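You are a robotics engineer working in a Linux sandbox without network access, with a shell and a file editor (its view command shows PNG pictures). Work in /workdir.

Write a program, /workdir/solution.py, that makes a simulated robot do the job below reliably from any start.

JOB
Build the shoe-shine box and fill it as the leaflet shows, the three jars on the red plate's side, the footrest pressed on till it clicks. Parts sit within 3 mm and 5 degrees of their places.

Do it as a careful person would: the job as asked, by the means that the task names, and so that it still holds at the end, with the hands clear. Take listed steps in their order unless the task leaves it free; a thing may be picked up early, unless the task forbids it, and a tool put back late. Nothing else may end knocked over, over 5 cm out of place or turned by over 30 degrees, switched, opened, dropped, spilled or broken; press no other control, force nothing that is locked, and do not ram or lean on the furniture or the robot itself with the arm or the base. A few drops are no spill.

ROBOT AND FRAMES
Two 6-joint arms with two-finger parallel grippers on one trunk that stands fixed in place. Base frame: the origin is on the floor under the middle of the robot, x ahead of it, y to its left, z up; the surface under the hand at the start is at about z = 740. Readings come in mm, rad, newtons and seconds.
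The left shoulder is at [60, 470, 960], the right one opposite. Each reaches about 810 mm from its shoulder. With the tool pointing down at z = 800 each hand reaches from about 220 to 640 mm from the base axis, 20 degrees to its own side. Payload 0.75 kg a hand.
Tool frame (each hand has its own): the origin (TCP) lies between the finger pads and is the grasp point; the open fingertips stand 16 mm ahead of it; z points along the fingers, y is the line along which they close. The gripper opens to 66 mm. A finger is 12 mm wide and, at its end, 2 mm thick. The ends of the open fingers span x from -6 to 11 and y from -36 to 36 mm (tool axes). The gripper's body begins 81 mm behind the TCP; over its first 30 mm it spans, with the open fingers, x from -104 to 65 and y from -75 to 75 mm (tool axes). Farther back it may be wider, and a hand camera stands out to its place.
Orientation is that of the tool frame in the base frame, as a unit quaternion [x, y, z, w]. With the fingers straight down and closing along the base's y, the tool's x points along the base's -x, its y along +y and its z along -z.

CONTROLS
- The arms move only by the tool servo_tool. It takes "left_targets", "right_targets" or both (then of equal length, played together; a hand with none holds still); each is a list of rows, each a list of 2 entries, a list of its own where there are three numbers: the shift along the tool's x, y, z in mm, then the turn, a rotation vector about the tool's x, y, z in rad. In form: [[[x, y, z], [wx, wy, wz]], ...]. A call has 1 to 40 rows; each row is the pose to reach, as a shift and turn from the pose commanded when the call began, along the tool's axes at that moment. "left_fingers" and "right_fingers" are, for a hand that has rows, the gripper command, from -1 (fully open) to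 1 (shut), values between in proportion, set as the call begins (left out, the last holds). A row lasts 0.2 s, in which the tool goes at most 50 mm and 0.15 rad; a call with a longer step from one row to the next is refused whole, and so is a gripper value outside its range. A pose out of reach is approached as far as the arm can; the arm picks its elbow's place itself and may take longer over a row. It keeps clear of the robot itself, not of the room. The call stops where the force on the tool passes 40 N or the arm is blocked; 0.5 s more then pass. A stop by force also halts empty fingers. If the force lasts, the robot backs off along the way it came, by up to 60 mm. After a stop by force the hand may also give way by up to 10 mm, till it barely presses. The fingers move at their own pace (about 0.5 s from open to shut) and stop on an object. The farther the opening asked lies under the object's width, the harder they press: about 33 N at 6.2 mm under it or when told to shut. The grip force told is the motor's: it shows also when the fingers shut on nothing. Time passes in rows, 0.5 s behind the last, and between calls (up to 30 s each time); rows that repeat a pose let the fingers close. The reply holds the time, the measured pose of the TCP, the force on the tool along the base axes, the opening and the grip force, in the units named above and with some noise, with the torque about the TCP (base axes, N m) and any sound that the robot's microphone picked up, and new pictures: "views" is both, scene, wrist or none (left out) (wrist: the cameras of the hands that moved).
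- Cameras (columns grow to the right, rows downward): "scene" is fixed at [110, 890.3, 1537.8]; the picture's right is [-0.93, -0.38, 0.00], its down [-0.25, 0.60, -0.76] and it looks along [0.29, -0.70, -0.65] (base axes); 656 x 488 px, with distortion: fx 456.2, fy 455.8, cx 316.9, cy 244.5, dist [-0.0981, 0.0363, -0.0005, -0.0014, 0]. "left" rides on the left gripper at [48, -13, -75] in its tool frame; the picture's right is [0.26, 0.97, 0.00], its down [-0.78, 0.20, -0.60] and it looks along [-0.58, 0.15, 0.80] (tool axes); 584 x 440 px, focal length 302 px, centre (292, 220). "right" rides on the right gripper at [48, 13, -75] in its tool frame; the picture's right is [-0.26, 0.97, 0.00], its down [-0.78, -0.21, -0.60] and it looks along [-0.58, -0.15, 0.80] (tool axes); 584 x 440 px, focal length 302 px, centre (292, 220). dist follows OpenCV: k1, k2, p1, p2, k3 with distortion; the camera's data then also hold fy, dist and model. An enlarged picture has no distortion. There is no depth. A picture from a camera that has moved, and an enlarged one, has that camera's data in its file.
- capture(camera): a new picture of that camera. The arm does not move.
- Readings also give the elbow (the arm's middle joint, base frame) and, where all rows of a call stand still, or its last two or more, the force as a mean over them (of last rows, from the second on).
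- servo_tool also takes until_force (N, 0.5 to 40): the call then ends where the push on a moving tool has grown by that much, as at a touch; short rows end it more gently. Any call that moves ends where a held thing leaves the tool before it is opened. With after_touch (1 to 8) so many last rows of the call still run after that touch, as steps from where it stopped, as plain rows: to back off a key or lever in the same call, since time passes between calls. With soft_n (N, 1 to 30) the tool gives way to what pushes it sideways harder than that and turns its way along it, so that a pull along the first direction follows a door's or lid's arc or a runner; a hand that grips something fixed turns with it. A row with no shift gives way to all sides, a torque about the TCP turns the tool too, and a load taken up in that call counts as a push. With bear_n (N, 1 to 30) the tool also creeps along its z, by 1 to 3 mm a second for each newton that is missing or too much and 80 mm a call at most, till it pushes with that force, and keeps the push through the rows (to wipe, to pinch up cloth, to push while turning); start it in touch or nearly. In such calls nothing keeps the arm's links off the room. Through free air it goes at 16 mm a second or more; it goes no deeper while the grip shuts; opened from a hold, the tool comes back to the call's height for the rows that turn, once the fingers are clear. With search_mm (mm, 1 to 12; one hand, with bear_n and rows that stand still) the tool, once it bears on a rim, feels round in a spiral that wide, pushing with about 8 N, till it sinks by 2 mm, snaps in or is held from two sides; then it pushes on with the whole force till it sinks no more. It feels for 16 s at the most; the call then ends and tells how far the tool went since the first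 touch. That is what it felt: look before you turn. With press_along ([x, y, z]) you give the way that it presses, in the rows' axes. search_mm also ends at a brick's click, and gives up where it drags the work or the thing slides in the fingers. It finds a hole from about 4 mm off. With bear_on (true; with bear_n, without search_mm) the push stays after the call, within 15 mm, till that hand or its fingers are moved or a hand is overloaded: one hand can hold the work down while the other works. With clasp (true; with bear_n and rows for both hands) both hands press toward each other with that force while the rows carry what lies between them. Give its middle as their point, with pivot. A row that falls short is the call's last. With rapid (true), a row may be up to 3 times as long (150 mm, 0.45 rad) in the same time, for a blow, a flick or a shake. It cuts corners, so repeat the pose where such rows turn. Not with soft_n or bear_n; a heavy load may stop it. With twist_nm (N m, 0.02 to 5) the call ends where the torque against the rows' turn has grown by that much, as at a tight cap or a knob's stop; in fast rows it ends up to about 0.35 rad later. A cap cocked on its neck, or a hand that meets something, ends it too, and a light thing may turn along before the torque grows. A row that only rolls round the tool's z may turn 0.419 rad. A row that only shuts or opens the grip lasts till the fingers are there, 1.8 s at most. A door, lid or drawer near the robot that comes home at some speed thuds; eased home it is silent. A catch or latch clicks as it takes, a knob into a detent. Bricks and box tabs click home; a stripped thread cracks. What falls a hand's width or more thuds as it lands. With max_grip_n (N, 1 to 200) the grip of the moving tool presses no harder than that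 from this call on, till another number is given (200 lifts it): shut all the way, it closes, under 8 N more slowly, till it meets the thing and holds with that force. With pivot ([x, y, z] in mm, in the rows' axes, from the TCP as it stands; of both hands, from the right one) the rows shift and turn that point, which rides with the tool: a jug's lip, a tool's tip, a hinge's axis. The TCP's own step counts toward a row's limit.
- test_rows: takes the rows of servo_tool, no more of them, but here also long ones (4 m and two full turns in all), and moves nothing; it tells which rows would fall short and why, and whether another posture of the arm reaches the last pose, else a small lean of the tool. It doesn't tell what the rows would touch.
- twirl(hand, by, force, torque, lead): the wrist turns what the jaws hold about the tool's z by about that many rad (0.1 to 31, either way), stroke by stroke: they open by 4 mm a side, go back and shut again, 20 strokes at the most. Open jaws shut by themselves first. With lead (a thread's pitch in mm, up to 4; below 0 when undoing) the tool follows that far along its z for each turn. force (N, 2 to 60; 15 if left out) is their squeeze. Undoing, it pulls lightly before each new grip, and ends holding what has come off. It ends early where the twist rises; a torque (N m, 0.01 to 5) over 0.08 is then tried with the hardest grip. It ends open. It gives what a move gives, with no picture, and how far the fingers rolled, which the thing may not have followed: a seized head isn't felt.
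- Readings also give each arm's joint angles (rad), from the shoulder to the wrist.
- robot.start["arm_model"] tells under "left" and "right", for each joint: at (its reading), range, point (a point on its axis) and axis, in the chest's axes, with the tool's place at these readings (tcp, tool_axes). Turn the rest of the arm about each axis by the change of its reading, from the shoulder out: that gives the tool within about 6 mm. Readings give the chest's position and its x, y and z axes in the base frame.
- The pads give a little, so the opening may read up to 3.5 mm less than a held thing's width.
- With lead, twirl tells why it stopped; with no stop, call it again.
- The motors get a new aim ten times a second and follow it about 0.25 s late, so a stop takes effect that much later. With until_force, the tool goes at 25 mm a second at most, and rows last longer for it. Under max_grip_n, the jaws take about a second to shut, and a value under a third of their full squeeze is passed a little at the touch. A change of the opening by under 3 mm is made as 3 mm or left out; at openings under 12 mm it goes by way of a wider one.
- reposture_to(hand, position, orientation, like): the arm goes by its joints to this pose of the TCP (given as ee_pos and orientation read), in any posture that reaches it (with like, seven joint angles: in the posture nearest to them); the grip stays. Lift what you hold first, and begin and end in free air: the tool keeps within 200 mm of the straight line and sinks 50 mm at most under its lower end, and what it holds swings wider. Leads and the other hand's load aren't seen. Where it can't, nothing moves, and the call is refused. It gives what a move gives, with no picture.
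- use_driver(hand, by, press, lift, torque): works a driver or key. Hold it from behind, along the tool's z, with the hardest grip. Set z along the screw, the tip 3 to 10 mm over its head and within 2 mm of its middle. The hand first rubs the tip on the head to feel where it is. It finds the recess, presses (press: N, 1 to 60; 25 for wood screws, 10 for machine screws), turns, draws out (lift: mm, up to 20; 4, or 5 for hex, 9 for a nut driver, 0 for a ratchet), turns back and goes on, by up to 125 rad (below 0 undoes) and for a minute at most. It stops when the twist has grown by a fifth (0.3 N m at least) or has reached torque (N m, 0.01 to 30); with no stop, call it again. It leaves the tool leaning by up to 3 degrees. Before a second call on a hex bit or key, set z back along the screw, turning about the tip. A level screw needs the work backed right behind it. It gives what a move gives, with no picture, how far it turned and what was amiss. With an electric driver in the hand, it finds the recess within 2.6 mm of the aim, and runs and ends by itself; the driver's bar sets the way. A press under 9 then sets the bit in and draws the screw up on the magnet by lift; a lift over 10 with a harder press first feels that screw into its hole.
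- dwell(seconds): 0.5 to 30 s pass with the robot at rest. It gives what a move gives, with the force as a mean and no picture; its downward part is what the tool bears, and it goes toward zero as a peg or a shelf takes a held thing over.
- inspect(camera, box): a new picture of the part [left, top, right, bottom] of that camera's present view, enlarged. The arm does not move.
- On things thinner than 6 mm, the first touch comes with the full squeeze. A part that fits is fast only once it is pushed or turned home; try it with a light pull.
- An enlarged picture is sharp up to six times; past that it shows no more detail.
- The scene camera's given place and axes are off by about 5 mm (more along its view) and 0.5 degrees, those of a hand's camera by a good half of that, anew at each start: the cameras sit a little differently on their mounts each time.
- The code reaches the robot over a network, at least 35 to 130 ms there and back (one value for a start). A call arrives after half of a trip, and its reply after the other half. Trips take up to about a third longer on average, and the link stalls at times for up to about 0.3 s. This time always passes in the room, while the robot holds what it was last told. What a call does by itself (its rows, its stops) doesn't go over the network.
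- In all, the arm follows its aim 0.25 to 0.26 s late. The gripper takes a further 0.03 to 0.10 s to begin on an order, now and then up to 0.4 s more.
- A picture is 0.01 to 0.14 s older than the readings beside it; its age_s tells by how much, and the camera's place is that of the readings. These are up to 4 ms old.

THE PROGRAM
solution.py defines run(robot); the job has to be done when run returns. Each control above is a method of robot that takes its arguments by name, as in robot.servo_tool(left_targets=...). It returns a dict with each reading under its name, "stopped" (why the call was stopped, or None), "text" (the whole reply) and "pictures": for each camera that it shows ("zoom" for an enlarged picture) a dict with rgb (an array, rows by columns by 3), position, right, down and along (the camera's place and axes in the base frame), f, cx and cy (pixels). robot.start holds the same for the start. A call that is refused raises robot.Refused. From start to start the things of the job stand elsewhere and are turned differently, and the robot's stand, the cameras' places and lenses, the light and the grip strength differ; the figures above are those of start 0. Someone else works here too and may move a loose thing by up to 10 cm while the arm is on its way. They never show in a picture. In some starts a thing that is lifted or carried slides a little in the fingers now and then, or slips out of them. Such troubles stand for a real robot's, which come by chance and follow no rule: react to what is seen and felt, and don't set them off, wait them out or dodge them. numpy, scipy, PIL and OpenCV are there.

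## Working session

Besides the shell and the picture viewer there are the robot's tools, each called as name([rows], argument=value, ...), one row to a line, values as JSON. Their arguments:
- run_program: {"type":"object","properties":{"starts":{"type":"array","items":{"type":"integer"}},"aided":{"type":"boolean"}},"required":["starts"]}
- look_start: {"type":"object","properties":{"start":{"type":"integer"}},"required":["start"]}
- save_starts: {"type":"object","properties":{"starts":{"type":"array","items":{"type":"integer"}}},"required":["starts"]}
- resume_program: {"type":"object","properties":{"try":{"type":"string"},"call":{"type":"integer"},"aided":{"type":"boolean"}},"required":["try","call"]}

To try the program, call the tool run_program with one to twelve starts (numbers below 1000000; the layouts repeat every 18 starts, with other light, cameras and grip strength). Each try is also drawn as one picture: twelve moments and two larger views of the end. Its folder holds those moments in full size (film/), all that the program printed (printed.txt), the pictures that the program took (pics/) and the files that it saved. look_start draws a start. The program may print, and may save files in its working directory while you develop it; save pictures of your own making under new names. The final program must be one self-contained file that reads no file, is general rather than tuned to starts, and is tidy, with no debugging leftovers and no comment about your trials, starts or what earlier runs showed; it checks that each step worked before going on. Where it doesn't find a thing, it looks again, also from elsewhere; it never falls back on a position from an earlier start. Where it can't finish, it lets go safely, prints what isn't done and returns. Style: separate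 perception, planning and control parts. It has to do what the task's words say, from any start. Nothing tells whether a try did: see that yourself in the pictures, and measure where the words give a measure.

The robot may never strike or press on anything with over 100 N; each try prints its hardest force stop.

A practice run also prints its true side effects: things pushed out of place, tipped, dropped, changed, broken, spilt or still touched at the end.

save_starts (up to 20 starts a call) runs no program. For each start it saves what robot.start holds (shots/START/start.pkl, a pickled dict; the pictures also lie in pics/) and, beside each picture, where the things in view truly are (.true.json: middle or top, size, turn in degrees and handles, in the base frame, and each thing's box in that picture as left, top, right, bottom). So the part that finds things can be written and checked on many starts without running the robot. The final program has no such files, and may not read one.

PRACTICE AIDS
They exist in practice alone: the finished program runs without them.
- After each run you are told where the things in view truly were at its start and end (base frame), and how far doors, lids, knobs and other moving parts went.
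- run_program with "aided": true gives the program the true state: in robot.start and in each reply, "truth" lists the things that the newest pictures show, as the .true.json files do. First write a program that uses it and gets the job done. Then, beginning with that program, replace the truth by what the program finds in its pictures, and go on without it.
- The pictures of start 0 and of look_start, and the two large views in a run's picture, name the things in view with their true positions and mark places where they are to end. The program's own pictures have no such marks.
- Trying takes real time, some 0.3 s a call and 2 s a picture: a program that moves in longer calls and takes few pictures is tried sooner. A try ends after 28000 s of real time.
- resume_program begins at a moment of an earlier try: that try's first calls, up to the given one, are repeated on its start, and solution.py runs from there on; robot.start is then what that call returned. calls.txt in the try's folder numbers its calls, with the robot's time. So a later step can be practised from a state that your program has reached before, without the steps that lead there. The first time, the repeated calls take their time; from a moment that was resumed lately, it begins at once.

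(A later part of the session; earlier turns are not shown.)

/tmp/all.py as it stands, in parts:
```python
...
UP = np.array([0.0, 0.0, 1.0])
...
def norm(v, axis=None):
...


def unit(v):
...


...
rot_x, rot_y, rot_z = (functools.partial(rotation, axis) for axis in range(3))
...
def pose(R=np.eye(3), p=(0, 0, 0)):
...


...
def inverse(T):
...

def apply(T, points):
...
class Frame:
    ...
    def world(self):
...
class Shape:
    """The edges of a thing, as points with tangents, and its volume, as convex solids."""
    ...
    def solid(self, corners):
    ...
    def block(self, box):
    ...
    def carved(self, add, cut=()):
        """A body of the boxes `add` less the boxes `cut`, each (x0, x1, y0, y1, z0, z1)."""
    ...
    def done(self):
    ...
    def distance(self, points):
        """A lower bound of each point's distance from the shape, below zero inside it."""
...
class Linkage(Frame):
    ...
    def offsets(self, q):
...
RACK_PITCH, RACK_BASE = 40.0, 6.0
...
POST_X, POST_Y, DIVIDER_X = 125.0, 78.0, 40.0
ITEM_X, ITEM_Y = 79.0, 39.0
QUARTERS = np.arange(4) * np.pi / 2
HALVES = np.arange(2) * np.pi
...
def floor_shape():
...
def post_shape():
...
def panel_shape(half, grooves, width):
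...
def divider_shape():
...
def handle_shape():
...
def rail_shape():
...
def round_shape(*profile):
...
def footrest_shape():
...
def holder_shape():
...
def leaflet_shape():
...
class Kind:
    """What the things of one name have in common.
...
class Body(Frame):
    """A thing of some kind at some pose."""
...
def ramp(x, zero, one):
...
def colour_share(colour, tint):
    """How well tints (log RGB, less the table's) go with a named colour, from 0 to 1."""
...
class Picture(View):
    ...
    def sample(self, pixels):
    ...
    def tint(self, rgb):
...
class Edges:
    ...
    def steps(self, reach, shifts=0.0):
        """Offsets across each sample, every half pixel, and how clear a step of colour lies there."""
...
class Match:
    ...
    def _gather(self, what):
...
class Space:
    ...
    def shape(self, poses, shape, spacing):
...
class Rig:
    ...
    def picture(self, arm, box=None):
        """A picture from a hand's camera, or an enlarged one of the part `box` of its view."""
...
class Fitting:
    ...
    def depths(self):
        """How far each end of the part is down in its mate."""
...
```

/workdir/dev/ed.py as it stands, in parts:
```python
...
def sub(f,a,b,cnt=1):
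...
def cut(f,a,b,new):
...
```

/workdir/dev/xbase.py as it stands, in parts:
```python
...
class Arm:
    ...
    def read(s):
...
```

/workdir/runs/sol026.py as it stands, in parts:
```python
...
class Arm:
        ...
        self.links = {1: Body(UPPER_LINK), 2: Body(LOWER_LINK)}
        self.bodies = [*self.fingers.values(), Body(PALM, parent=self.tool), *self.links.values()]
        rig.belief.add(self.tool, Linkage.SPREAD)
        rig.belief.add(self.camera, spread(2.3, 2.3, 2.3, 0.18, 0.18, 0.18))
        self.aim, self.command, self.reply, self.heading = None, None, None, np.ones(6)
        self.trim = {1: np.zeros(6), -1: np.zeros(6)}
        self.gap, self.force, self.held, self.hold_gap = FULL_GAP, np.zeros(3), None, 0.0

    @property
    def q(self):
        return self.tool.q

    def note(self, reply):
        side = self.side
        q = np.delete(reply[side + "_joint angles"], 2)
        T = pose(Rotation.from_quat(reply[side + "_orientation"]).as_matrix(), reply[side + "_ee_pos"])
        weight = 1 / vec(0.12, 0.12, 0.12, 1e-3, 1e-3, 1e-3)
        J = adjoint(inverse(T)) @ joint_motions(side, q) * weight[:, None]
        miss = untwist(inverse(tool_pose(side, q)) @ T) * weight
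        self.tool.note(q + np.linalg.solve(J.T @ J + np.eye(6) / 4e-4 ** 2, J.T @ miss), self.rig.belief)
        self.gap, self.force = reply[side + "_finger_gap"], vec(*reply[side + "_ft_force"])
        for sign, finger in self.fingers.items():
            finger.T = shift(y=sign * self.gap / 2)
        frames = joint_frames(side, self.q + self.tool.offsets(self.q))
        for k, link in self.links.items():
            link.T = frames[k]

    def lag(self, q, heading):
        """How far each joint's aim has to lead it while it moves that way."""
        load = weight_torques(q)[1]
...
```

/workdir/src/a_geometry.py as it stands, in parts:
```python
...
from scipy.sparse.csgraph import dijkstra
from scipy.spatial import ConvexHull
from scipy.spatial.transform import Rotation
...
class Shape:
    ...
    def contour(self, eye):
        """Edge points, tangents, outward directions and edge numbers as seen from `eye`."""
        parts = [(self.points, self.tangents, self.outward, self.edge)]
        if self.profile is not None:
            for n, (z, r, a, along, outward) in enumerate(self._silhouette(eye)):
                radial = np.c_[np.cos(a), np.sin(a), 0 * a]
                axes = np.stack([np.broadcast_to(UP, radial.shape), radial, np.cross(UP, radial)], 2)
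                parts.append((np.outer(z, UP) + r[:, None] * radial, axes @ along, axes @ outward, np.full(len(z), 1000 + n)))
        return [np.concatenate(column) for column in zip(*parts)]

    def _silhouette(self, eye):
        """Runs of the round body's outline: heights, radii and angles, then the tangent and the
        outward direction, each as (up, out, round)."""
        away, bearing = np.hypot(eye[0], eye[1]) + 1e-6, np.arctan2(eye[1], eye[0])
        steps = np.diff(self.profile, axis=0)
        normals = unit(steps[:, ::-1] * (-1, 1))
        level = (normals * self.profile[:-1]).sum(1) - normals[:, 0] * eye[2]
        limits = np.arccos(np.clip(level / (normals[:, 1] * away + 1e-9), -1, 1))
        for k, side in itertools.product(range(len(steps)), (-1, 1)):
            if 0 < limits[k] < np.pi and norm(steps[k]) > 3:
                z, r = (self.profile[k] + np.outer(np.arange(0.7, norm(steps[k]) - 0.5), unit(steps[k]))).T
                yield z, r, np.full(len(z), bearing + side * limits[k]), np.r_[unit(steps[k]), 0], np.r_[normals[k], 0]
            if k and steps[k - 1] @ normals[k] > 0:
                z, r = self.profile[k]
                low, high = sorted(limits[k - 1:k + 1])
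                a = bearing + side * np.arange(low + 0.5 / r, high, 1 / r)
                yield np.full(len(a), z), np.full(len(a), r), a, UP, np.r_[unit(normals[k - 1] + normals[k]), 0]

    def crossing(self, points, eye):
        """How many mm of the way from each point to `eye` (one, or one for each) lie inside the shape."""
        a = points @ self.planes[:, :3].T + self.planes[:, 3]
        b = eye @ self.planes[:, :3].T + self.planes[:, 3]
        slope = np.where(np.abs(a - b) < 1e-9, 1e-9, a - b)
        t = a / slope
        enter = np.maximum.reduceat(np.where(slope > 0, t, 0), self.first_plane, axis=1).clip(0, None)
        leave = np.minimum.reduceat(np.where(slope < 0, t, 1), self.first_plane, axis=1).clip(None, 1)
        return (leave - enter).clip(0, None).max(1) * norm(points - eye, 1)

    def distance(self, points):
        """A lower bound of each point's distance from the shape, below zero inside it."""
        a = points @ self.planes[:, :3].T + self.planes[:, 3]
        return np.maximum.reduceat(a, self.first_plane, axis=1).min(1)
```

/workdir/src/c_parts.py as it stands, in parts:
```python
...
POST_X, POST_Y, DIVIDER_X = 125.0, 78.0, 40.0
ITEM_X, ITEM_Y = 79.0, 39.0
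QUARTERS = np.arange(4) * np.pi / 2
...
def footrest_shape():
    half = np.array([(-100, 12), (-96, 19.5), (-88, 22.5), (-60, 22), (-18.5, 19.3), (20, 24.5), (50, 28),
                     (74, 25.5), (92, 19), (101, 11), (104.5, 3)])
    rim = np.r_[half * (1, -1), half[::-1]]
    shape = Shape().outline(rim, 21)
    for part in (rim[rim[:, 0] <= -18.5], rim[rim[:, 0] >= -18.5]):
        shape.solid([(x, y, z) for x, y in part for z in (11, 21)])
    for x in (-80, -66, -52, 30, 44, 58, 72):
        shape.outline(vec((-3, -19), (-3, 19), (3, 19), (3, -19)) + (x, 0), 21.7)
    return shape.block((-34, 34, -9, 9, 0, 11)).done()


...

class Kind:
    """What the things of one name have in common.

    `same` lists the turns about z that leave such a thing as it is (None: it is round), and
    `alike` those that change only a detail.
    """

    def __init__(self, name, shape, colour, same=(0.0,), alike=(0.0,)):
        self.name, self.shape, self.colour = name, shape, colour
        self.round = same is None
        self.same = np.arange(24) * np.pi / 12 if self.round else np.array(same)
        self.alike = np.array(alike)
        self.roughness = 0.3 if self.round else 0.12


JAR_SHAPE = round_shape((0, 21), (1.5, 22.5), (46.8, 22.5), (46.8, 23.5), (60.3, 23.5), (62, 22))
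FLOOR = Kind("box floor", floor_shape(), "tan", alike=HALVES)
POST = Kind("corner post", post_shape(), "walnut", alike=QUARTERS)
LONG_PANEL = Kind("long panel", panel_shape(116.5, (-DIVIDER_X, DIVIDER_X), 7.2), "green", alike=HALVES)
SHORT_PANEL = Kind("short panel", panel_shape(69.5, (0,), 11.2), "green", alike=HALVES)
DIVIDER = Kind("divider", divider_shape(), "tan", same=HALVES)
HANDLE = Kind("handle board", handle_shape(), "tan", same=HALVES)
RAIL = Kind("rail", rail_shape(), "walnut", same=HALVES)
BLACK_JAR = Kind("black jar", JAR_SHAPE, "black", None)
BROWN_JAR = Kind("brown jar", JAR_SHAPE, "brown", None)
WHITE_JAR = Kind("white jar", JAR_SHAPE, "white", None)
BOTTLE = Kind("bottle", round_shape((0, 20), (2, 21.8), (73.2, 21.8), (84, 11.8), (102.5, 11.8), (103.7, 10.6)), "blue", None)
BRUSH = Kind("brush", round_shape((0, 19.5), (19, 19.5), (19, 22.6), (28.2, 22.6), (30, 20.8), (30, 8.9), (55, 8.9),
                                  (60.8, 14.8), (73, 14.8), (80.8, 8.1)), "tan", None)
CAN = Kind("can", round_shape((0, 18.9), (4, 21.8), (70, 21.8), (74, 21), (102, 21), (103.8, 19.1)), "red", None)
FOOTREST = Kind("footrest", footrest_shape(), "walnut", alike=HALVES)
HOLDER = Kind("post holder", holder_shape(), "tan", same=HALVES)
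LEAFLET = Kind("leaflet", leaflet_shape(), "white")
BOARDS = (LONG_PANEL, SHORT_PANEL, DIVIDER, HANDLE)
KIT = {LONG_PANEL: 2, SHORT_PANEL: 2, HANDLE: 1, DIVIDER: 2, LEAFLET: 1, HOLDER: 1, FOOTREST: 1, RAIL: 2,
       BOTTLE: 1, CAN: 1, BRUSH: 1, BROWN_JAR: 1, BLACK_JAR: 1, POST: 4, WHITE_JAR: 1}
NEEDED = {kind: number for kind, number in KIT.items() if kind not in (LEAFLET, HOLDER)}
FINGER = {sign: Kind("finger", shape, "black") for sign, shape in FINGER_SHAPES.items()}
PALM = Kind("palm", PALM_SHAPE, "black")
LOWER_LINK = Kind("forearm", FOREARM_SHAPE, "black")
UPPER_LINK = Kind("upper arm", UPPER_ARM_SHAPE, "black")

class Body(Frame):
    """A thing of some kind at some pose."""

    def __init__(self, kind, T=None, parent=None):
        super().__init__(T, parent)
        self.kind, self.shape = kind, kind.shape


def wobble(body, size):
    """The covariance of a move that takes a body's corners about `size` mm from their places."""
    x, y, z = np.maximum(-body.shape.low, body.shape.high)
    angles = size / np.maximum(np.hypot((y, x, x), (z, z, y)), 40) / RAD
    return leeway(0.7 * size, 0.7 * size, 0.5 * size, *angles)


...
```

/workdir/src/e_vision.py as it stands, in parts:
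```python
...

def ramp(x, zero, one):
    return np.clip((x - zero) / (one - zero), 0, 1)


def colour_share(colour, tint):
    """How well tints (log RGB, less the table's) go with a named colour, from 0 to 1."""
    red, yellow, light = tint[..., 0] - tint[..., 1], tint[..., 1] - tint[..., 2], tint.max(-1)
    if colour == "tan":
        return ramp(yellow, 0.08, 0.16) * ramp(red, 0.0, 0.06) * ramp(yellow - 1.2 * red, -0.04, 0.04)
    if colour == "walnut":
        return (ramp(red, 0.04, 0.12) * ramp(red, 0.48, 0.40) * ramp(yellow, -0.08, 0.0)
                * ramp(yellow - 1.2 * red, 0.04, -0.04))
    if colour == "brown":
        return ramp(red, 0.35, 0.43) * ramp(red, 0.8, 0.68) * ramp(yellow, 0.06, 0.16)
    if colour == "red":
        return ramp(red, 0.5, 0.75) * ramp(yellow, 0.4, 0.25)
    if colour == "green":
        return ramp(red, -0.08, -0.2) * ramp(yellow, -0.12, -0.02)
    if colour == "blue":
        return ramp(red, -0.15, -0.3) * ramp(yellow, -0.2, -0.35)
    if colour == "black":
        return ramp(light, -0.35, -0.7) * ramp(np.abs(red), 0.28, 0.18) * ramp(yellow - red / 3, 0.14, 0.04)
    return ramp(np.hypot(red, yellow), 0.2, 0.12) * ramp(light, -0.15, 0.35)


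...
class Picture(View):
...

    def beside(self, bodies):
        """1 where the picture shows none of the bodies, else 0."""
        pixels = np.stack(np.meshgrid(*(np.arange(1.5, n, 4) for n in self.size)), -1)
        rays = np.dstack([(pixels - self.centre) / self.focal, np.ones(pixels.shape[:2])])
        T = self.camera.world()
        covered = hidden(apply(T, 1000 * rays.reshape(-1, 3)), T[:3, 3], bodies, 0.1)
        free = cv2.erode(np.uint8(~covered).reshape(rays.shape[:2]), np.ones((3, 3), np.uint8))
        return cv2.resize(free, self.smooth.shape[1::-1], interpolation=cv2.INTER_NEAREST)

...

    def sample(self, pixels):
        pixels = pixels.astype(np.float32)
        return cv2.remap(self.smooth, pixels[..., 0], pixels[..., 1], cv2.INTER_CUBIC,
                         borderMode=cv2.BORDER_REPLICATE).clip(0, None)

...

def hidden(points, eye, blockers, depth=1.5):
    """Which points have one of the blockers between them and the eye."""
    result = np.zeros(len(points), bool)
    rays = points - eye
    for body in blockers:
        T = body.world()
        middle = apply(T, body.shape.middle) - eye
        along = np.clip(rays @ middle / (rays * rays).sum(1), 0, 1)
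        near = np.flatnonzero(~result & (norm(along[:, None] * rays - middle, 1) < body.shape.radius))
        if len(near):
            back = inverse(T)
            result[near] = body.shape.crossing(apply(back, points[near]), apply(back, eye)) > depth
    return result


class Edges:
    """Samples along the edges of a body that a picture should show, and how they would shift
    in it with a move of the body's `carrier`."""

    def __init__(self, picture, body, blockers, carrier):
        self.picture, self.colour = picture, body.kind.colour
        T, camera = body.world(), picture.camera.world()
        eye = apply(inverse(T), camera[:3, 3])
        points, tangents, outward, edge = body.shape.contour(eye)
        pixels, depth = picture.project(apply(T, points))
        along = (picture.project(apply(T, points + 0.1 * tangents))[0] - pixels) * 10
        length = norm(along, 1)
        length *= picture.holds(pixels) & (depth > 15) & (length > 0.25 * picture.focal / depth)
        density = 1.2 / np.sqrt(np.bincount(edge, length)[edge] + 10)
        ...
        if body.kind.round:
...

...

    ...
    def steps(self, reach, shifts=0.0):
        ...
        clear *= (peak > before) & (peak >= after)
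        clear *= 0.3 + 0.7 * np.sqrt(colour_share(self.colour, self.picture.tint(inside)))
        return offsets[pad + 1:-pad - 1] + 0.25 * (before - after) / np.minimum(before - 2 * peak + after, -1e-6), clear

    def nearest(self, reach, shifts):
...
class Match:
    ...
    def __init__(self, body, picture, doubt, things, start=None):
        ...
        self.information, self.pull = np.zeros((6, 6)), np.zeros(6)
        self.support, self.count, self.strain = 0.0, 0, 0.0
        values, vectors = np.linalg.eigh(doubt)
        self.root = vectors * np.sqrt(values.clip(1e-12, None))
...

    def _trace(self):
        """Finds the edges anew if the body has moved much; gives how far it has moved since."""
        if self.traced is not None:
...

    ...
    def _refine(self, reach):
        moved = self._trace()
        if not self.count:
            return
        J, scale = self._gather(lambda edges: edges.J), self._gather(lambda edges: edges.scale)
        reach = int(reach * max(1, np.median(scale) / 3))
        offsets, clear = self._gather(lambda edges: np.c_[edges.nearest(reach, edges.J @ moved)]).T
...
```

View /workdir/dev/v/a.png

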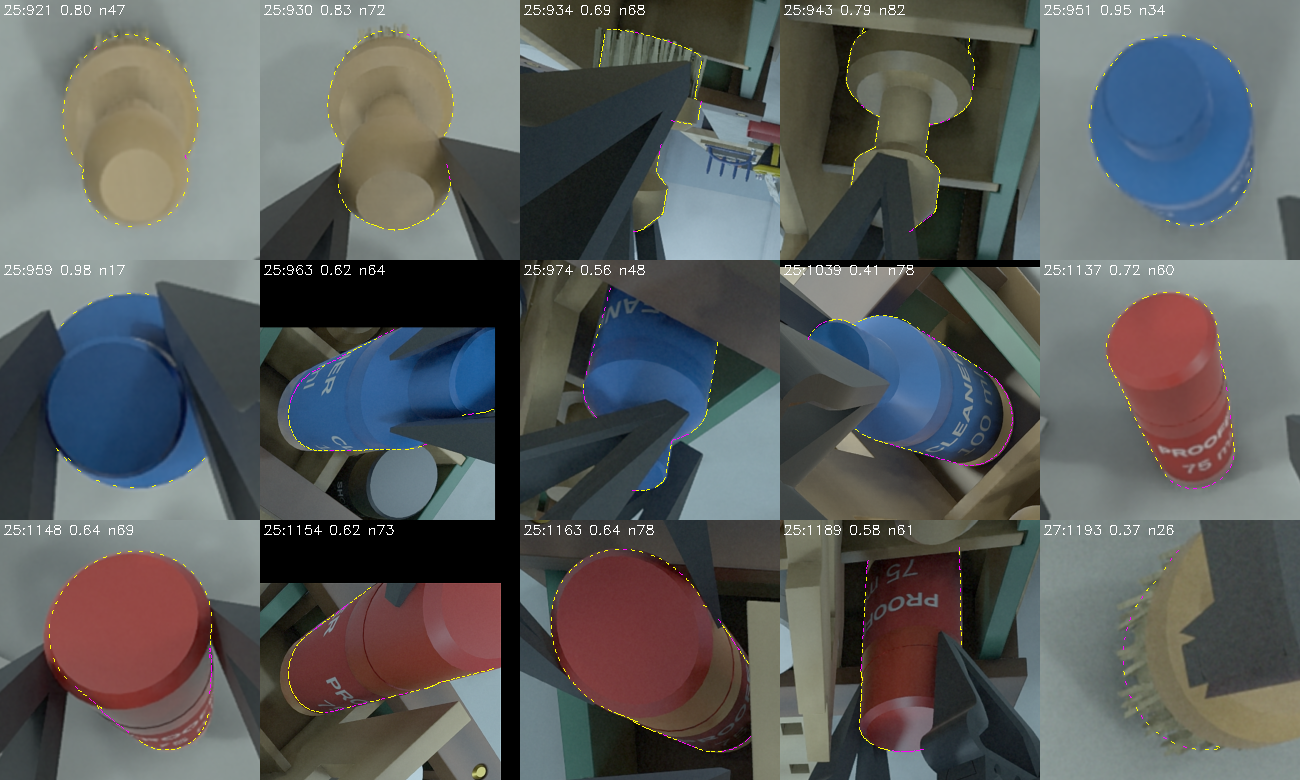

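```bash
cd /workdir && cp -r src /tmp/src_bak_$(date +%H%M)
python3 - <<'E'
exec(open('/workdir/dev/ed.py').read())
# ---- geometry
cut('a_','    def crossing(self, points, eye):','    def distance(self, points):','''    def _spans(self, points, eye):
        """Where, as shares of the way from each point to `eye`, that way enters and leaves each solid."""
        a = points @ self.planes[:, :3].T + self.planes[:, 3]
        b = eye @ self.planes[:, :3].T + self.planes[:, 3]
        slope = np.where(np.abs(a - b) < 1e-9, 1e-9, a - b)
        t = a / slope
        enter = np.maximum.reduceat(np.where(slope > 0, t, 0), self.first_plane, axis=1).clip(0, None)
        leave = np.minimum.reduceat(np.where(slope < 0, t, 1), self.first_plane, axis=1).clip(None, 1)
        return enter, leave

    def crossing(self, points, eye):
        """How many mm of the way from each point to `eye` (one, or one for each) lie inside the shape."""
        enter, leave = self._spans(points, eye)
        return (leave - enter).clip(0, None).max(1) * norm(points - eye, 1)

    def free_share(self, points, eye):
        """What share of the way from `eye` to each point lies before the shape."""
        enter, leave = self._spans(points, eye)
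        return 1 - np.where(leave > enter, leave, 0).max(1)

''')
sub('a_','''                parts.append((np.outer(z, UP) + r[:, None] * radial, axes @ along, axes @ outward, np.full(len(z), 1000 + n)))
''','''                points = np.outer(z, UP) + r[:, None] * radial
                parts.append((points, axes @ along, axes @ outward, np.full(len(z), 1000 + n)))
''')
sub('a_','''            if 0 < limits[k] < np.pi and norm(steps[k]) > 3:
                z, r = (self.profile[k] + np.outer(np.arange(0.7, norm(steps[k]) - 0.5), unit(steps[k]))).T
                yield z, r, np.full(len(z), bearing + side * limits[k]), np.r_[unit(steps[k]), 0], np.r_[normals[k], 0]
''','''            if 0 < limits[k] < np.pi and norm(steps[k]) > 3:
                along = unit(steps[k])
                z, r = (self.profile[k] + np.outer(np.arange(0.7, norm(steps[k]) - 0.5), along)).T
                yield z, r, np.full(len(z), bearing + side * limits[k]), np.r_[along, 0], np.r_[normals[k], 0]
''')
# ---- parts
sub('c_','ITEM_X, ITEM_Y = 79.0, 39.0','ITEM_X, ITEM_Y = 80.0, 39.0')
sub('c_','''    return shape.block((-34, 34, -9, 9, 0, 11)).done()''','''    return shape.carved([(-60, 60, -18, 18, 0, 11)], [(-30.6, 30.6, -5.6, 5.6, 0, 10)]).done()''')
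cut('c_','class Kind:','BOARDS = (LONG','''class Kind:
    """What the things of one name have in common.

    `same` lists the turns about z that leave such a thing as it is (None: it is round), and `alike`
    those that change only a detail. `band` is the range of heights over which it has its colour.
    `falls` are the rolls, in degrees, at which it can come to lie. `chance` is the share of its
    edges that may seem to fit a picture where it is not.
    """

    def __init__(self, name, shape, colour, same=(0.0,), alike=(0.0,), band=(-99, 999), falls=(90,), chance=0.35):
        self.name, self.shape, self.colour, self.band, self.falls = name, shape, colour, band, falls
        self.round = same is None
        self.same = np.arange(24) * np.pi / 12 if self.round else np.array(same)
        self.alike = np.array(alike)
        self.roughness, self.chance = (0.3, 0.19) if self.round else (0.12, chance)

    @functools.cached_property
    def details(self):
        """The edge points by which the look-alike turns differ."""
        points, tree = self.shape.points, KDTree(self.shape.points)
        return KDTree(points[tree.query(points @ rot_z(self.alike).swapaxes(1, 2))[0].max(0) > 1.5])


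JAR_SHAPE = round_shape((0, 21), (1.5, 22.5), (46.8, 22.5), (46.8, 23.5), (60.3, 23.5), (62, 22))
BOTTLE_SHAPE = round_shape((0, 20), (2, 21.8), (73.2, 21.8), (84, 11.8), (102.5, 11.8), (103.7, 10.6))
BRUSH_SHAPE = round_shape((0, 19.5), (19, 19.5), (19, 22.6), (28.2, 22.6), (30, 20.8), (30, 8.9), (55, 8.9),
                          (60.8, 14.8), (73, 14.8), (80.8, 8.1))
CAN_SHAPE = round_shape((0, 18.9), (4, 21.8), (70, 21.8), (74, 21), (102, 21), (103.8, 19.1))
FLOOR = Kind("box floor", floor_shape(), "tan", alike=HALVES, chance=0.28)
POST = Kind("corner post", post_shape(), "walnut", alike=QUARTERS, band=(-99, 46.5), chance=0.3)
LONG_PANEL = Kind("long panel", panel_shape(116.5, (-DIVIDER_X, DIVIDER_X), 7.2), "green", alike=HALVES)
SHORT_PANEL = Kind("short panel", panel_shape(69.5, (0,), 11.2), "green", alike=HALVES)
DIVIDER = Kind("divider", divider_shape(), "tan", same=HALVES, falls=(90, 180))
HANDLE = Kind("handle board", handle_shape(), "tan", same=HALVES)
RAIL = Kind("rail", rail_shape(), "walnut", same=HALVES)
BLACK_JAR = Kind("black jar", JAR_SHAPE, "black", None, band=(7, 999), falls=(89, 180))
BROWN_JAR = Kind("brown jar", JAR_SHAPE, "brown", None, band=(7, 999), falls=(89, 180))
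WHITE_JAR = Kind("white jar", JAR_SHAPE, "white", None, band=(7, 999), falls=(89, 180))
BOTTLE = Kind("bottle", BOTTLE_SHAPE, "blue", None, band=(9, 999))
BRUSH = Kind("brush", BRUSH_SHAPE, "tan", None, falls=(85, 100))
CAN = Kind("can", CAN_SHAPE, "red", None, band=(9, 999))
FOOTREST = Kind("footrest", footrest_shape(), "walnut", alike=HALVES, band=(11.5, 21.3), falls=(50, 90, 180))
HOLDER = Kind("post holder", holder_shape(), "tan", same=HALVES, falls=())
LEAFLET = Kind("leaflet", leaflet_shape(), "white")
RACK = Kind("rack", Shape().block((-75, 75, -26, 26, -RACK_BASE, 20)).done(), "tan")
''')
sub('a_','from scipy.spatial import ConvexHull','from scipy.spatial import ConvexHull, KDTree')
cut('c_','class Body(Frame):','def wobble','''class Body(Frame):
    """A thing of some kind at some pose. One that is built in has a `seat` in its parent's frame,
    and the covariance `play` round it."""

    seat = play = None
    turn_evidence = 0.0

    def __init__(self, kind, T=None, parent=None):
        super().__init__(T, parent)
        self.kind, self.shape = kind, kind.shape


''')
# ---- vision
sub('e_','''    return ramp(np.hypot(red, yellow), 0.2, 0.12) * ramp(light, -0.15, 0.35)
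''','''    return ramp(np.hypot(red, yellow), 0.2, 0.12) * ramp(light, *((-1.0, -0.4) if shaded else (-0.15, 0.35)))
''')
sub('e_','def colour_share(colour, tint):','def colour_share(colour, tint, shaded=False):')
cut('e_','    def beside(self, bodies):','    def sample(self, pixels):','''    def depths(self, bodies):
        """For every fourth row and column of pixels, the depth of the nearest of some bodies, or REMOTE."""
        pixels = np.stack(np.meshgrid(*(np.arange(1.5, n, 4) for n in self.size)), -1)
        rays = np.dstack([(pixels - self.centre) / self.focal, np.ones(pixels.shape[:2])])
        T = self.camera.world()
        points, shares = apply(T, REMOTE * rays.reshape(-1, 3)), np.ones(rays.size // 3, np.float32)
        for body, back, near in rays_near(points, T[:3, 3], bodies):
            free = body.shape.free_share(apply(back, points[near]), apply(back, T[:3, 3]))
            shares[near] = np.minimum(shares[near], free)
        return cv2.erode(REMOTE * shares.reshape(rays.shape[:2]), np.ones((3, 3), np.uint8))

    def beside(self, bodies):
        """1 where the picture shows none of the bodies, else 0."""
        free = np.uint8(self.depths(bodies) >= REMOTE)
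        return cv2.resize(free, self.smooth.shape[1::-1], interpolation=cv2.INTER_NEAREST)

    @functools.cached_property
    def unscreened(self):
        return self.beside(self.screens)

''')
cut('e_','def hidden(points, eye','class Edges:','''def rays_near(points, eye, bodies):
    """For each body that some of the rays from the eye to the points pass: it, its inverse pose, those rays."""
    rays = points - eye
    for body in bodies:
        T = body.world()
        middle = apply(T, body.shape.middle) - eye
        along = np.clip(rays @ middle / (rays * rays).sum(1), 0, 1)
        near = np.flatnonzero(norm(along[:, None] * rays - middle, 1) < body.shape.radius)
        if len(near):
            yield body, inverse(T), near


def hidden(points, eye, blockers):
    """Which points have one of the blockers between them and the eye."""
    result = np.zeros(len(points), bool)
    for body, back, near in rays_near(points, eye, blockers):
        near = near[~result[near]]
        result[near] = body.shape.crossing(apply(back, points[near]), apply(back, eye)) > 1.5
    return result


''')
sub('e_','def ramp(x, zero, one):','REMOTE = 1000.0\n\n\ndef ramp(x, zero, one):')
sub('e_','self.picture, self.colour = picture, body.kind.colour','self.picture, self.kind = picture, body.kind')
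sub('e_','''        clear *= 0.3 + 0.7 * np.sqrt(colour_share(self.colour, self.picture.tint(inside)))
        return offsets[pad + 1:-pad - 1] + 0.25 * (before - after) / np.minimum(before - 2 * peak + after, -1e-6), clear
''','''        coloured = (self.points[:, 2:] > self.kind.band[0]) & (self.points[:, 2:] < self.kind.band[1])
        share = colour_share(self.kind.colour, self.picture.tint(inside), shaded=True)
        clear *= 0.3 + 0.7 * np.sqrt(np.where(coloured, share, 0.55))
        summit = 0.25 * (before - after) / np.minimum(before - 2 * peak + after, -1e-6)
        return offsets[pad + 1:-pad - 1] + summit, clear
''')
sub('e_','''    def _trace(self):
        """Finds the edges anew''','''    @property
    def good(self):
        """Whether more of the edges fit than would by chance."""
        return self.count >= 12 and self.strain < 6 and self.support > self.body.kind.chance + self.count ** -0.5

    def detail_evidence(self):
        """How much the picture speaks for the details that tell the body from its look-alike turns."""
        if not self.count:
            return 0.0
        telling = self.body.kind.details.query(self._gather(lambda edges: edges.points))[0] < 0.01
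        return (self.fits[telling] - 0.35).sum()

    def _trace(self):
        """Finds the edges anew''')
sub('e_','''        self.support, self.count, self.strain = 0.0, 0, 0.0
''','''        self.support, self.count, self.strain, self.fits = 0.0, 0, 0.0, np.zeros(0)
''')
sub('e_','''        if not self.count:
            return 0.0
        telling''','''        if not self.support:
            return 0.0
        telling''')
sub('e_','''        moved = self._trace()
        if not self.count:
            return
''','''        moved = self._trace()
        if not self.count:
            self.support = 0.0
            return
''')
sub('e_','self.support, self.count, self.strain, self.fits = 0.0, 0, 0.0, np.zeros(0)','self.support, self.count, self.strain = 0.0, 0, 0.0')
E
cat dev/ed.py; cat dev/t6.py; python3 dev/show.py 1.2 2 26:23:743r 26:26:683r 26:26:688r 26:27:735r
```

```text
import glob
def _f(f): return '/workdir/'+f if '/' in f else glob.glob('/workdir/src/'+f+'*')[0]
def sub(f,a,b,cnt=1):
    f=_f(f); s=open(f).read(); assert a in s,(f,a); open(f,'w').write(s.replace(a,b,cnt))
def cut(f,a,b,new):
    f=_f(f); s=open(f).read(); i=s.index(a); j=s.index(b,i) if b else len(s); open(f,'w').write(s[:i]+new+s[j:])
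exec(open('/workdir/dev/off.py').read())
exec('def checkpoint'+open('/workdir/dev/rec.py').read().split('def checkpoint')[1])
# t6.py RUN:START... replays a logged survey through the present code; saves scenes
import resource
for a in sys.argv[1:]:
    run,start=map(int,a.split(':')); L=load(run,start); os.makedirs('/tmp/t6_%d'%start,exist_ok=True); os.chdir('/tmp/t6_%d'%start); os.system('rm -f *'); t0=time.process_time()
    class R: n=0; t=0
    REC=R; shots={s:[e for e in L.values() if e['call']=='capture' and e['kw']['camera']==s and e['n']<=int(os.environ.get('N',48))] for s in SIDES}
    M=Builder(Fake(L[0]['r']))
    def ss(arm):
        out=[]
        for e in shots[arm.side]:
            M.rig.note(e['state']); out.append((arm.q,Picture(data(e),arm.camera,[*arm.fingers.values(),*M.rig.other(arm).bodies])))
        return out
    M.survey_shots=ss; P=M.survey(); del M.survey_shots; M.rig.robot=REC
    tr=truth(start); err=[]
    for t in tr:
        b=min(M.scene.things,key=lambda b:norm(apply(b.world(),b.shape.middle)[:2]-t['centre'][:2])); d=norm(apply(b.world(),b.shape.middle)[:2]-t['centre'][:2])
        if d>14 and t['size'][0]<300 and 'rack' not in t['name']: err.append((t['name'],t['centre'][:2],round(d)))
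    print(a,{k.name:n for k,n in M.scene.missing(KIT).items()},err,[l.split()[2:] for l in open('say.txt')],'%.0fs %dMB'%(time.process_time()-t0,resource.getrusage(0).ru_maxrss/1e3),flush=True)
    dump(M,'/workdir/runs/scenes/%d_ck0000.pkl'%(start%18)); dump((M,P),'/tmp/survey_%d.pkl'%start)
```

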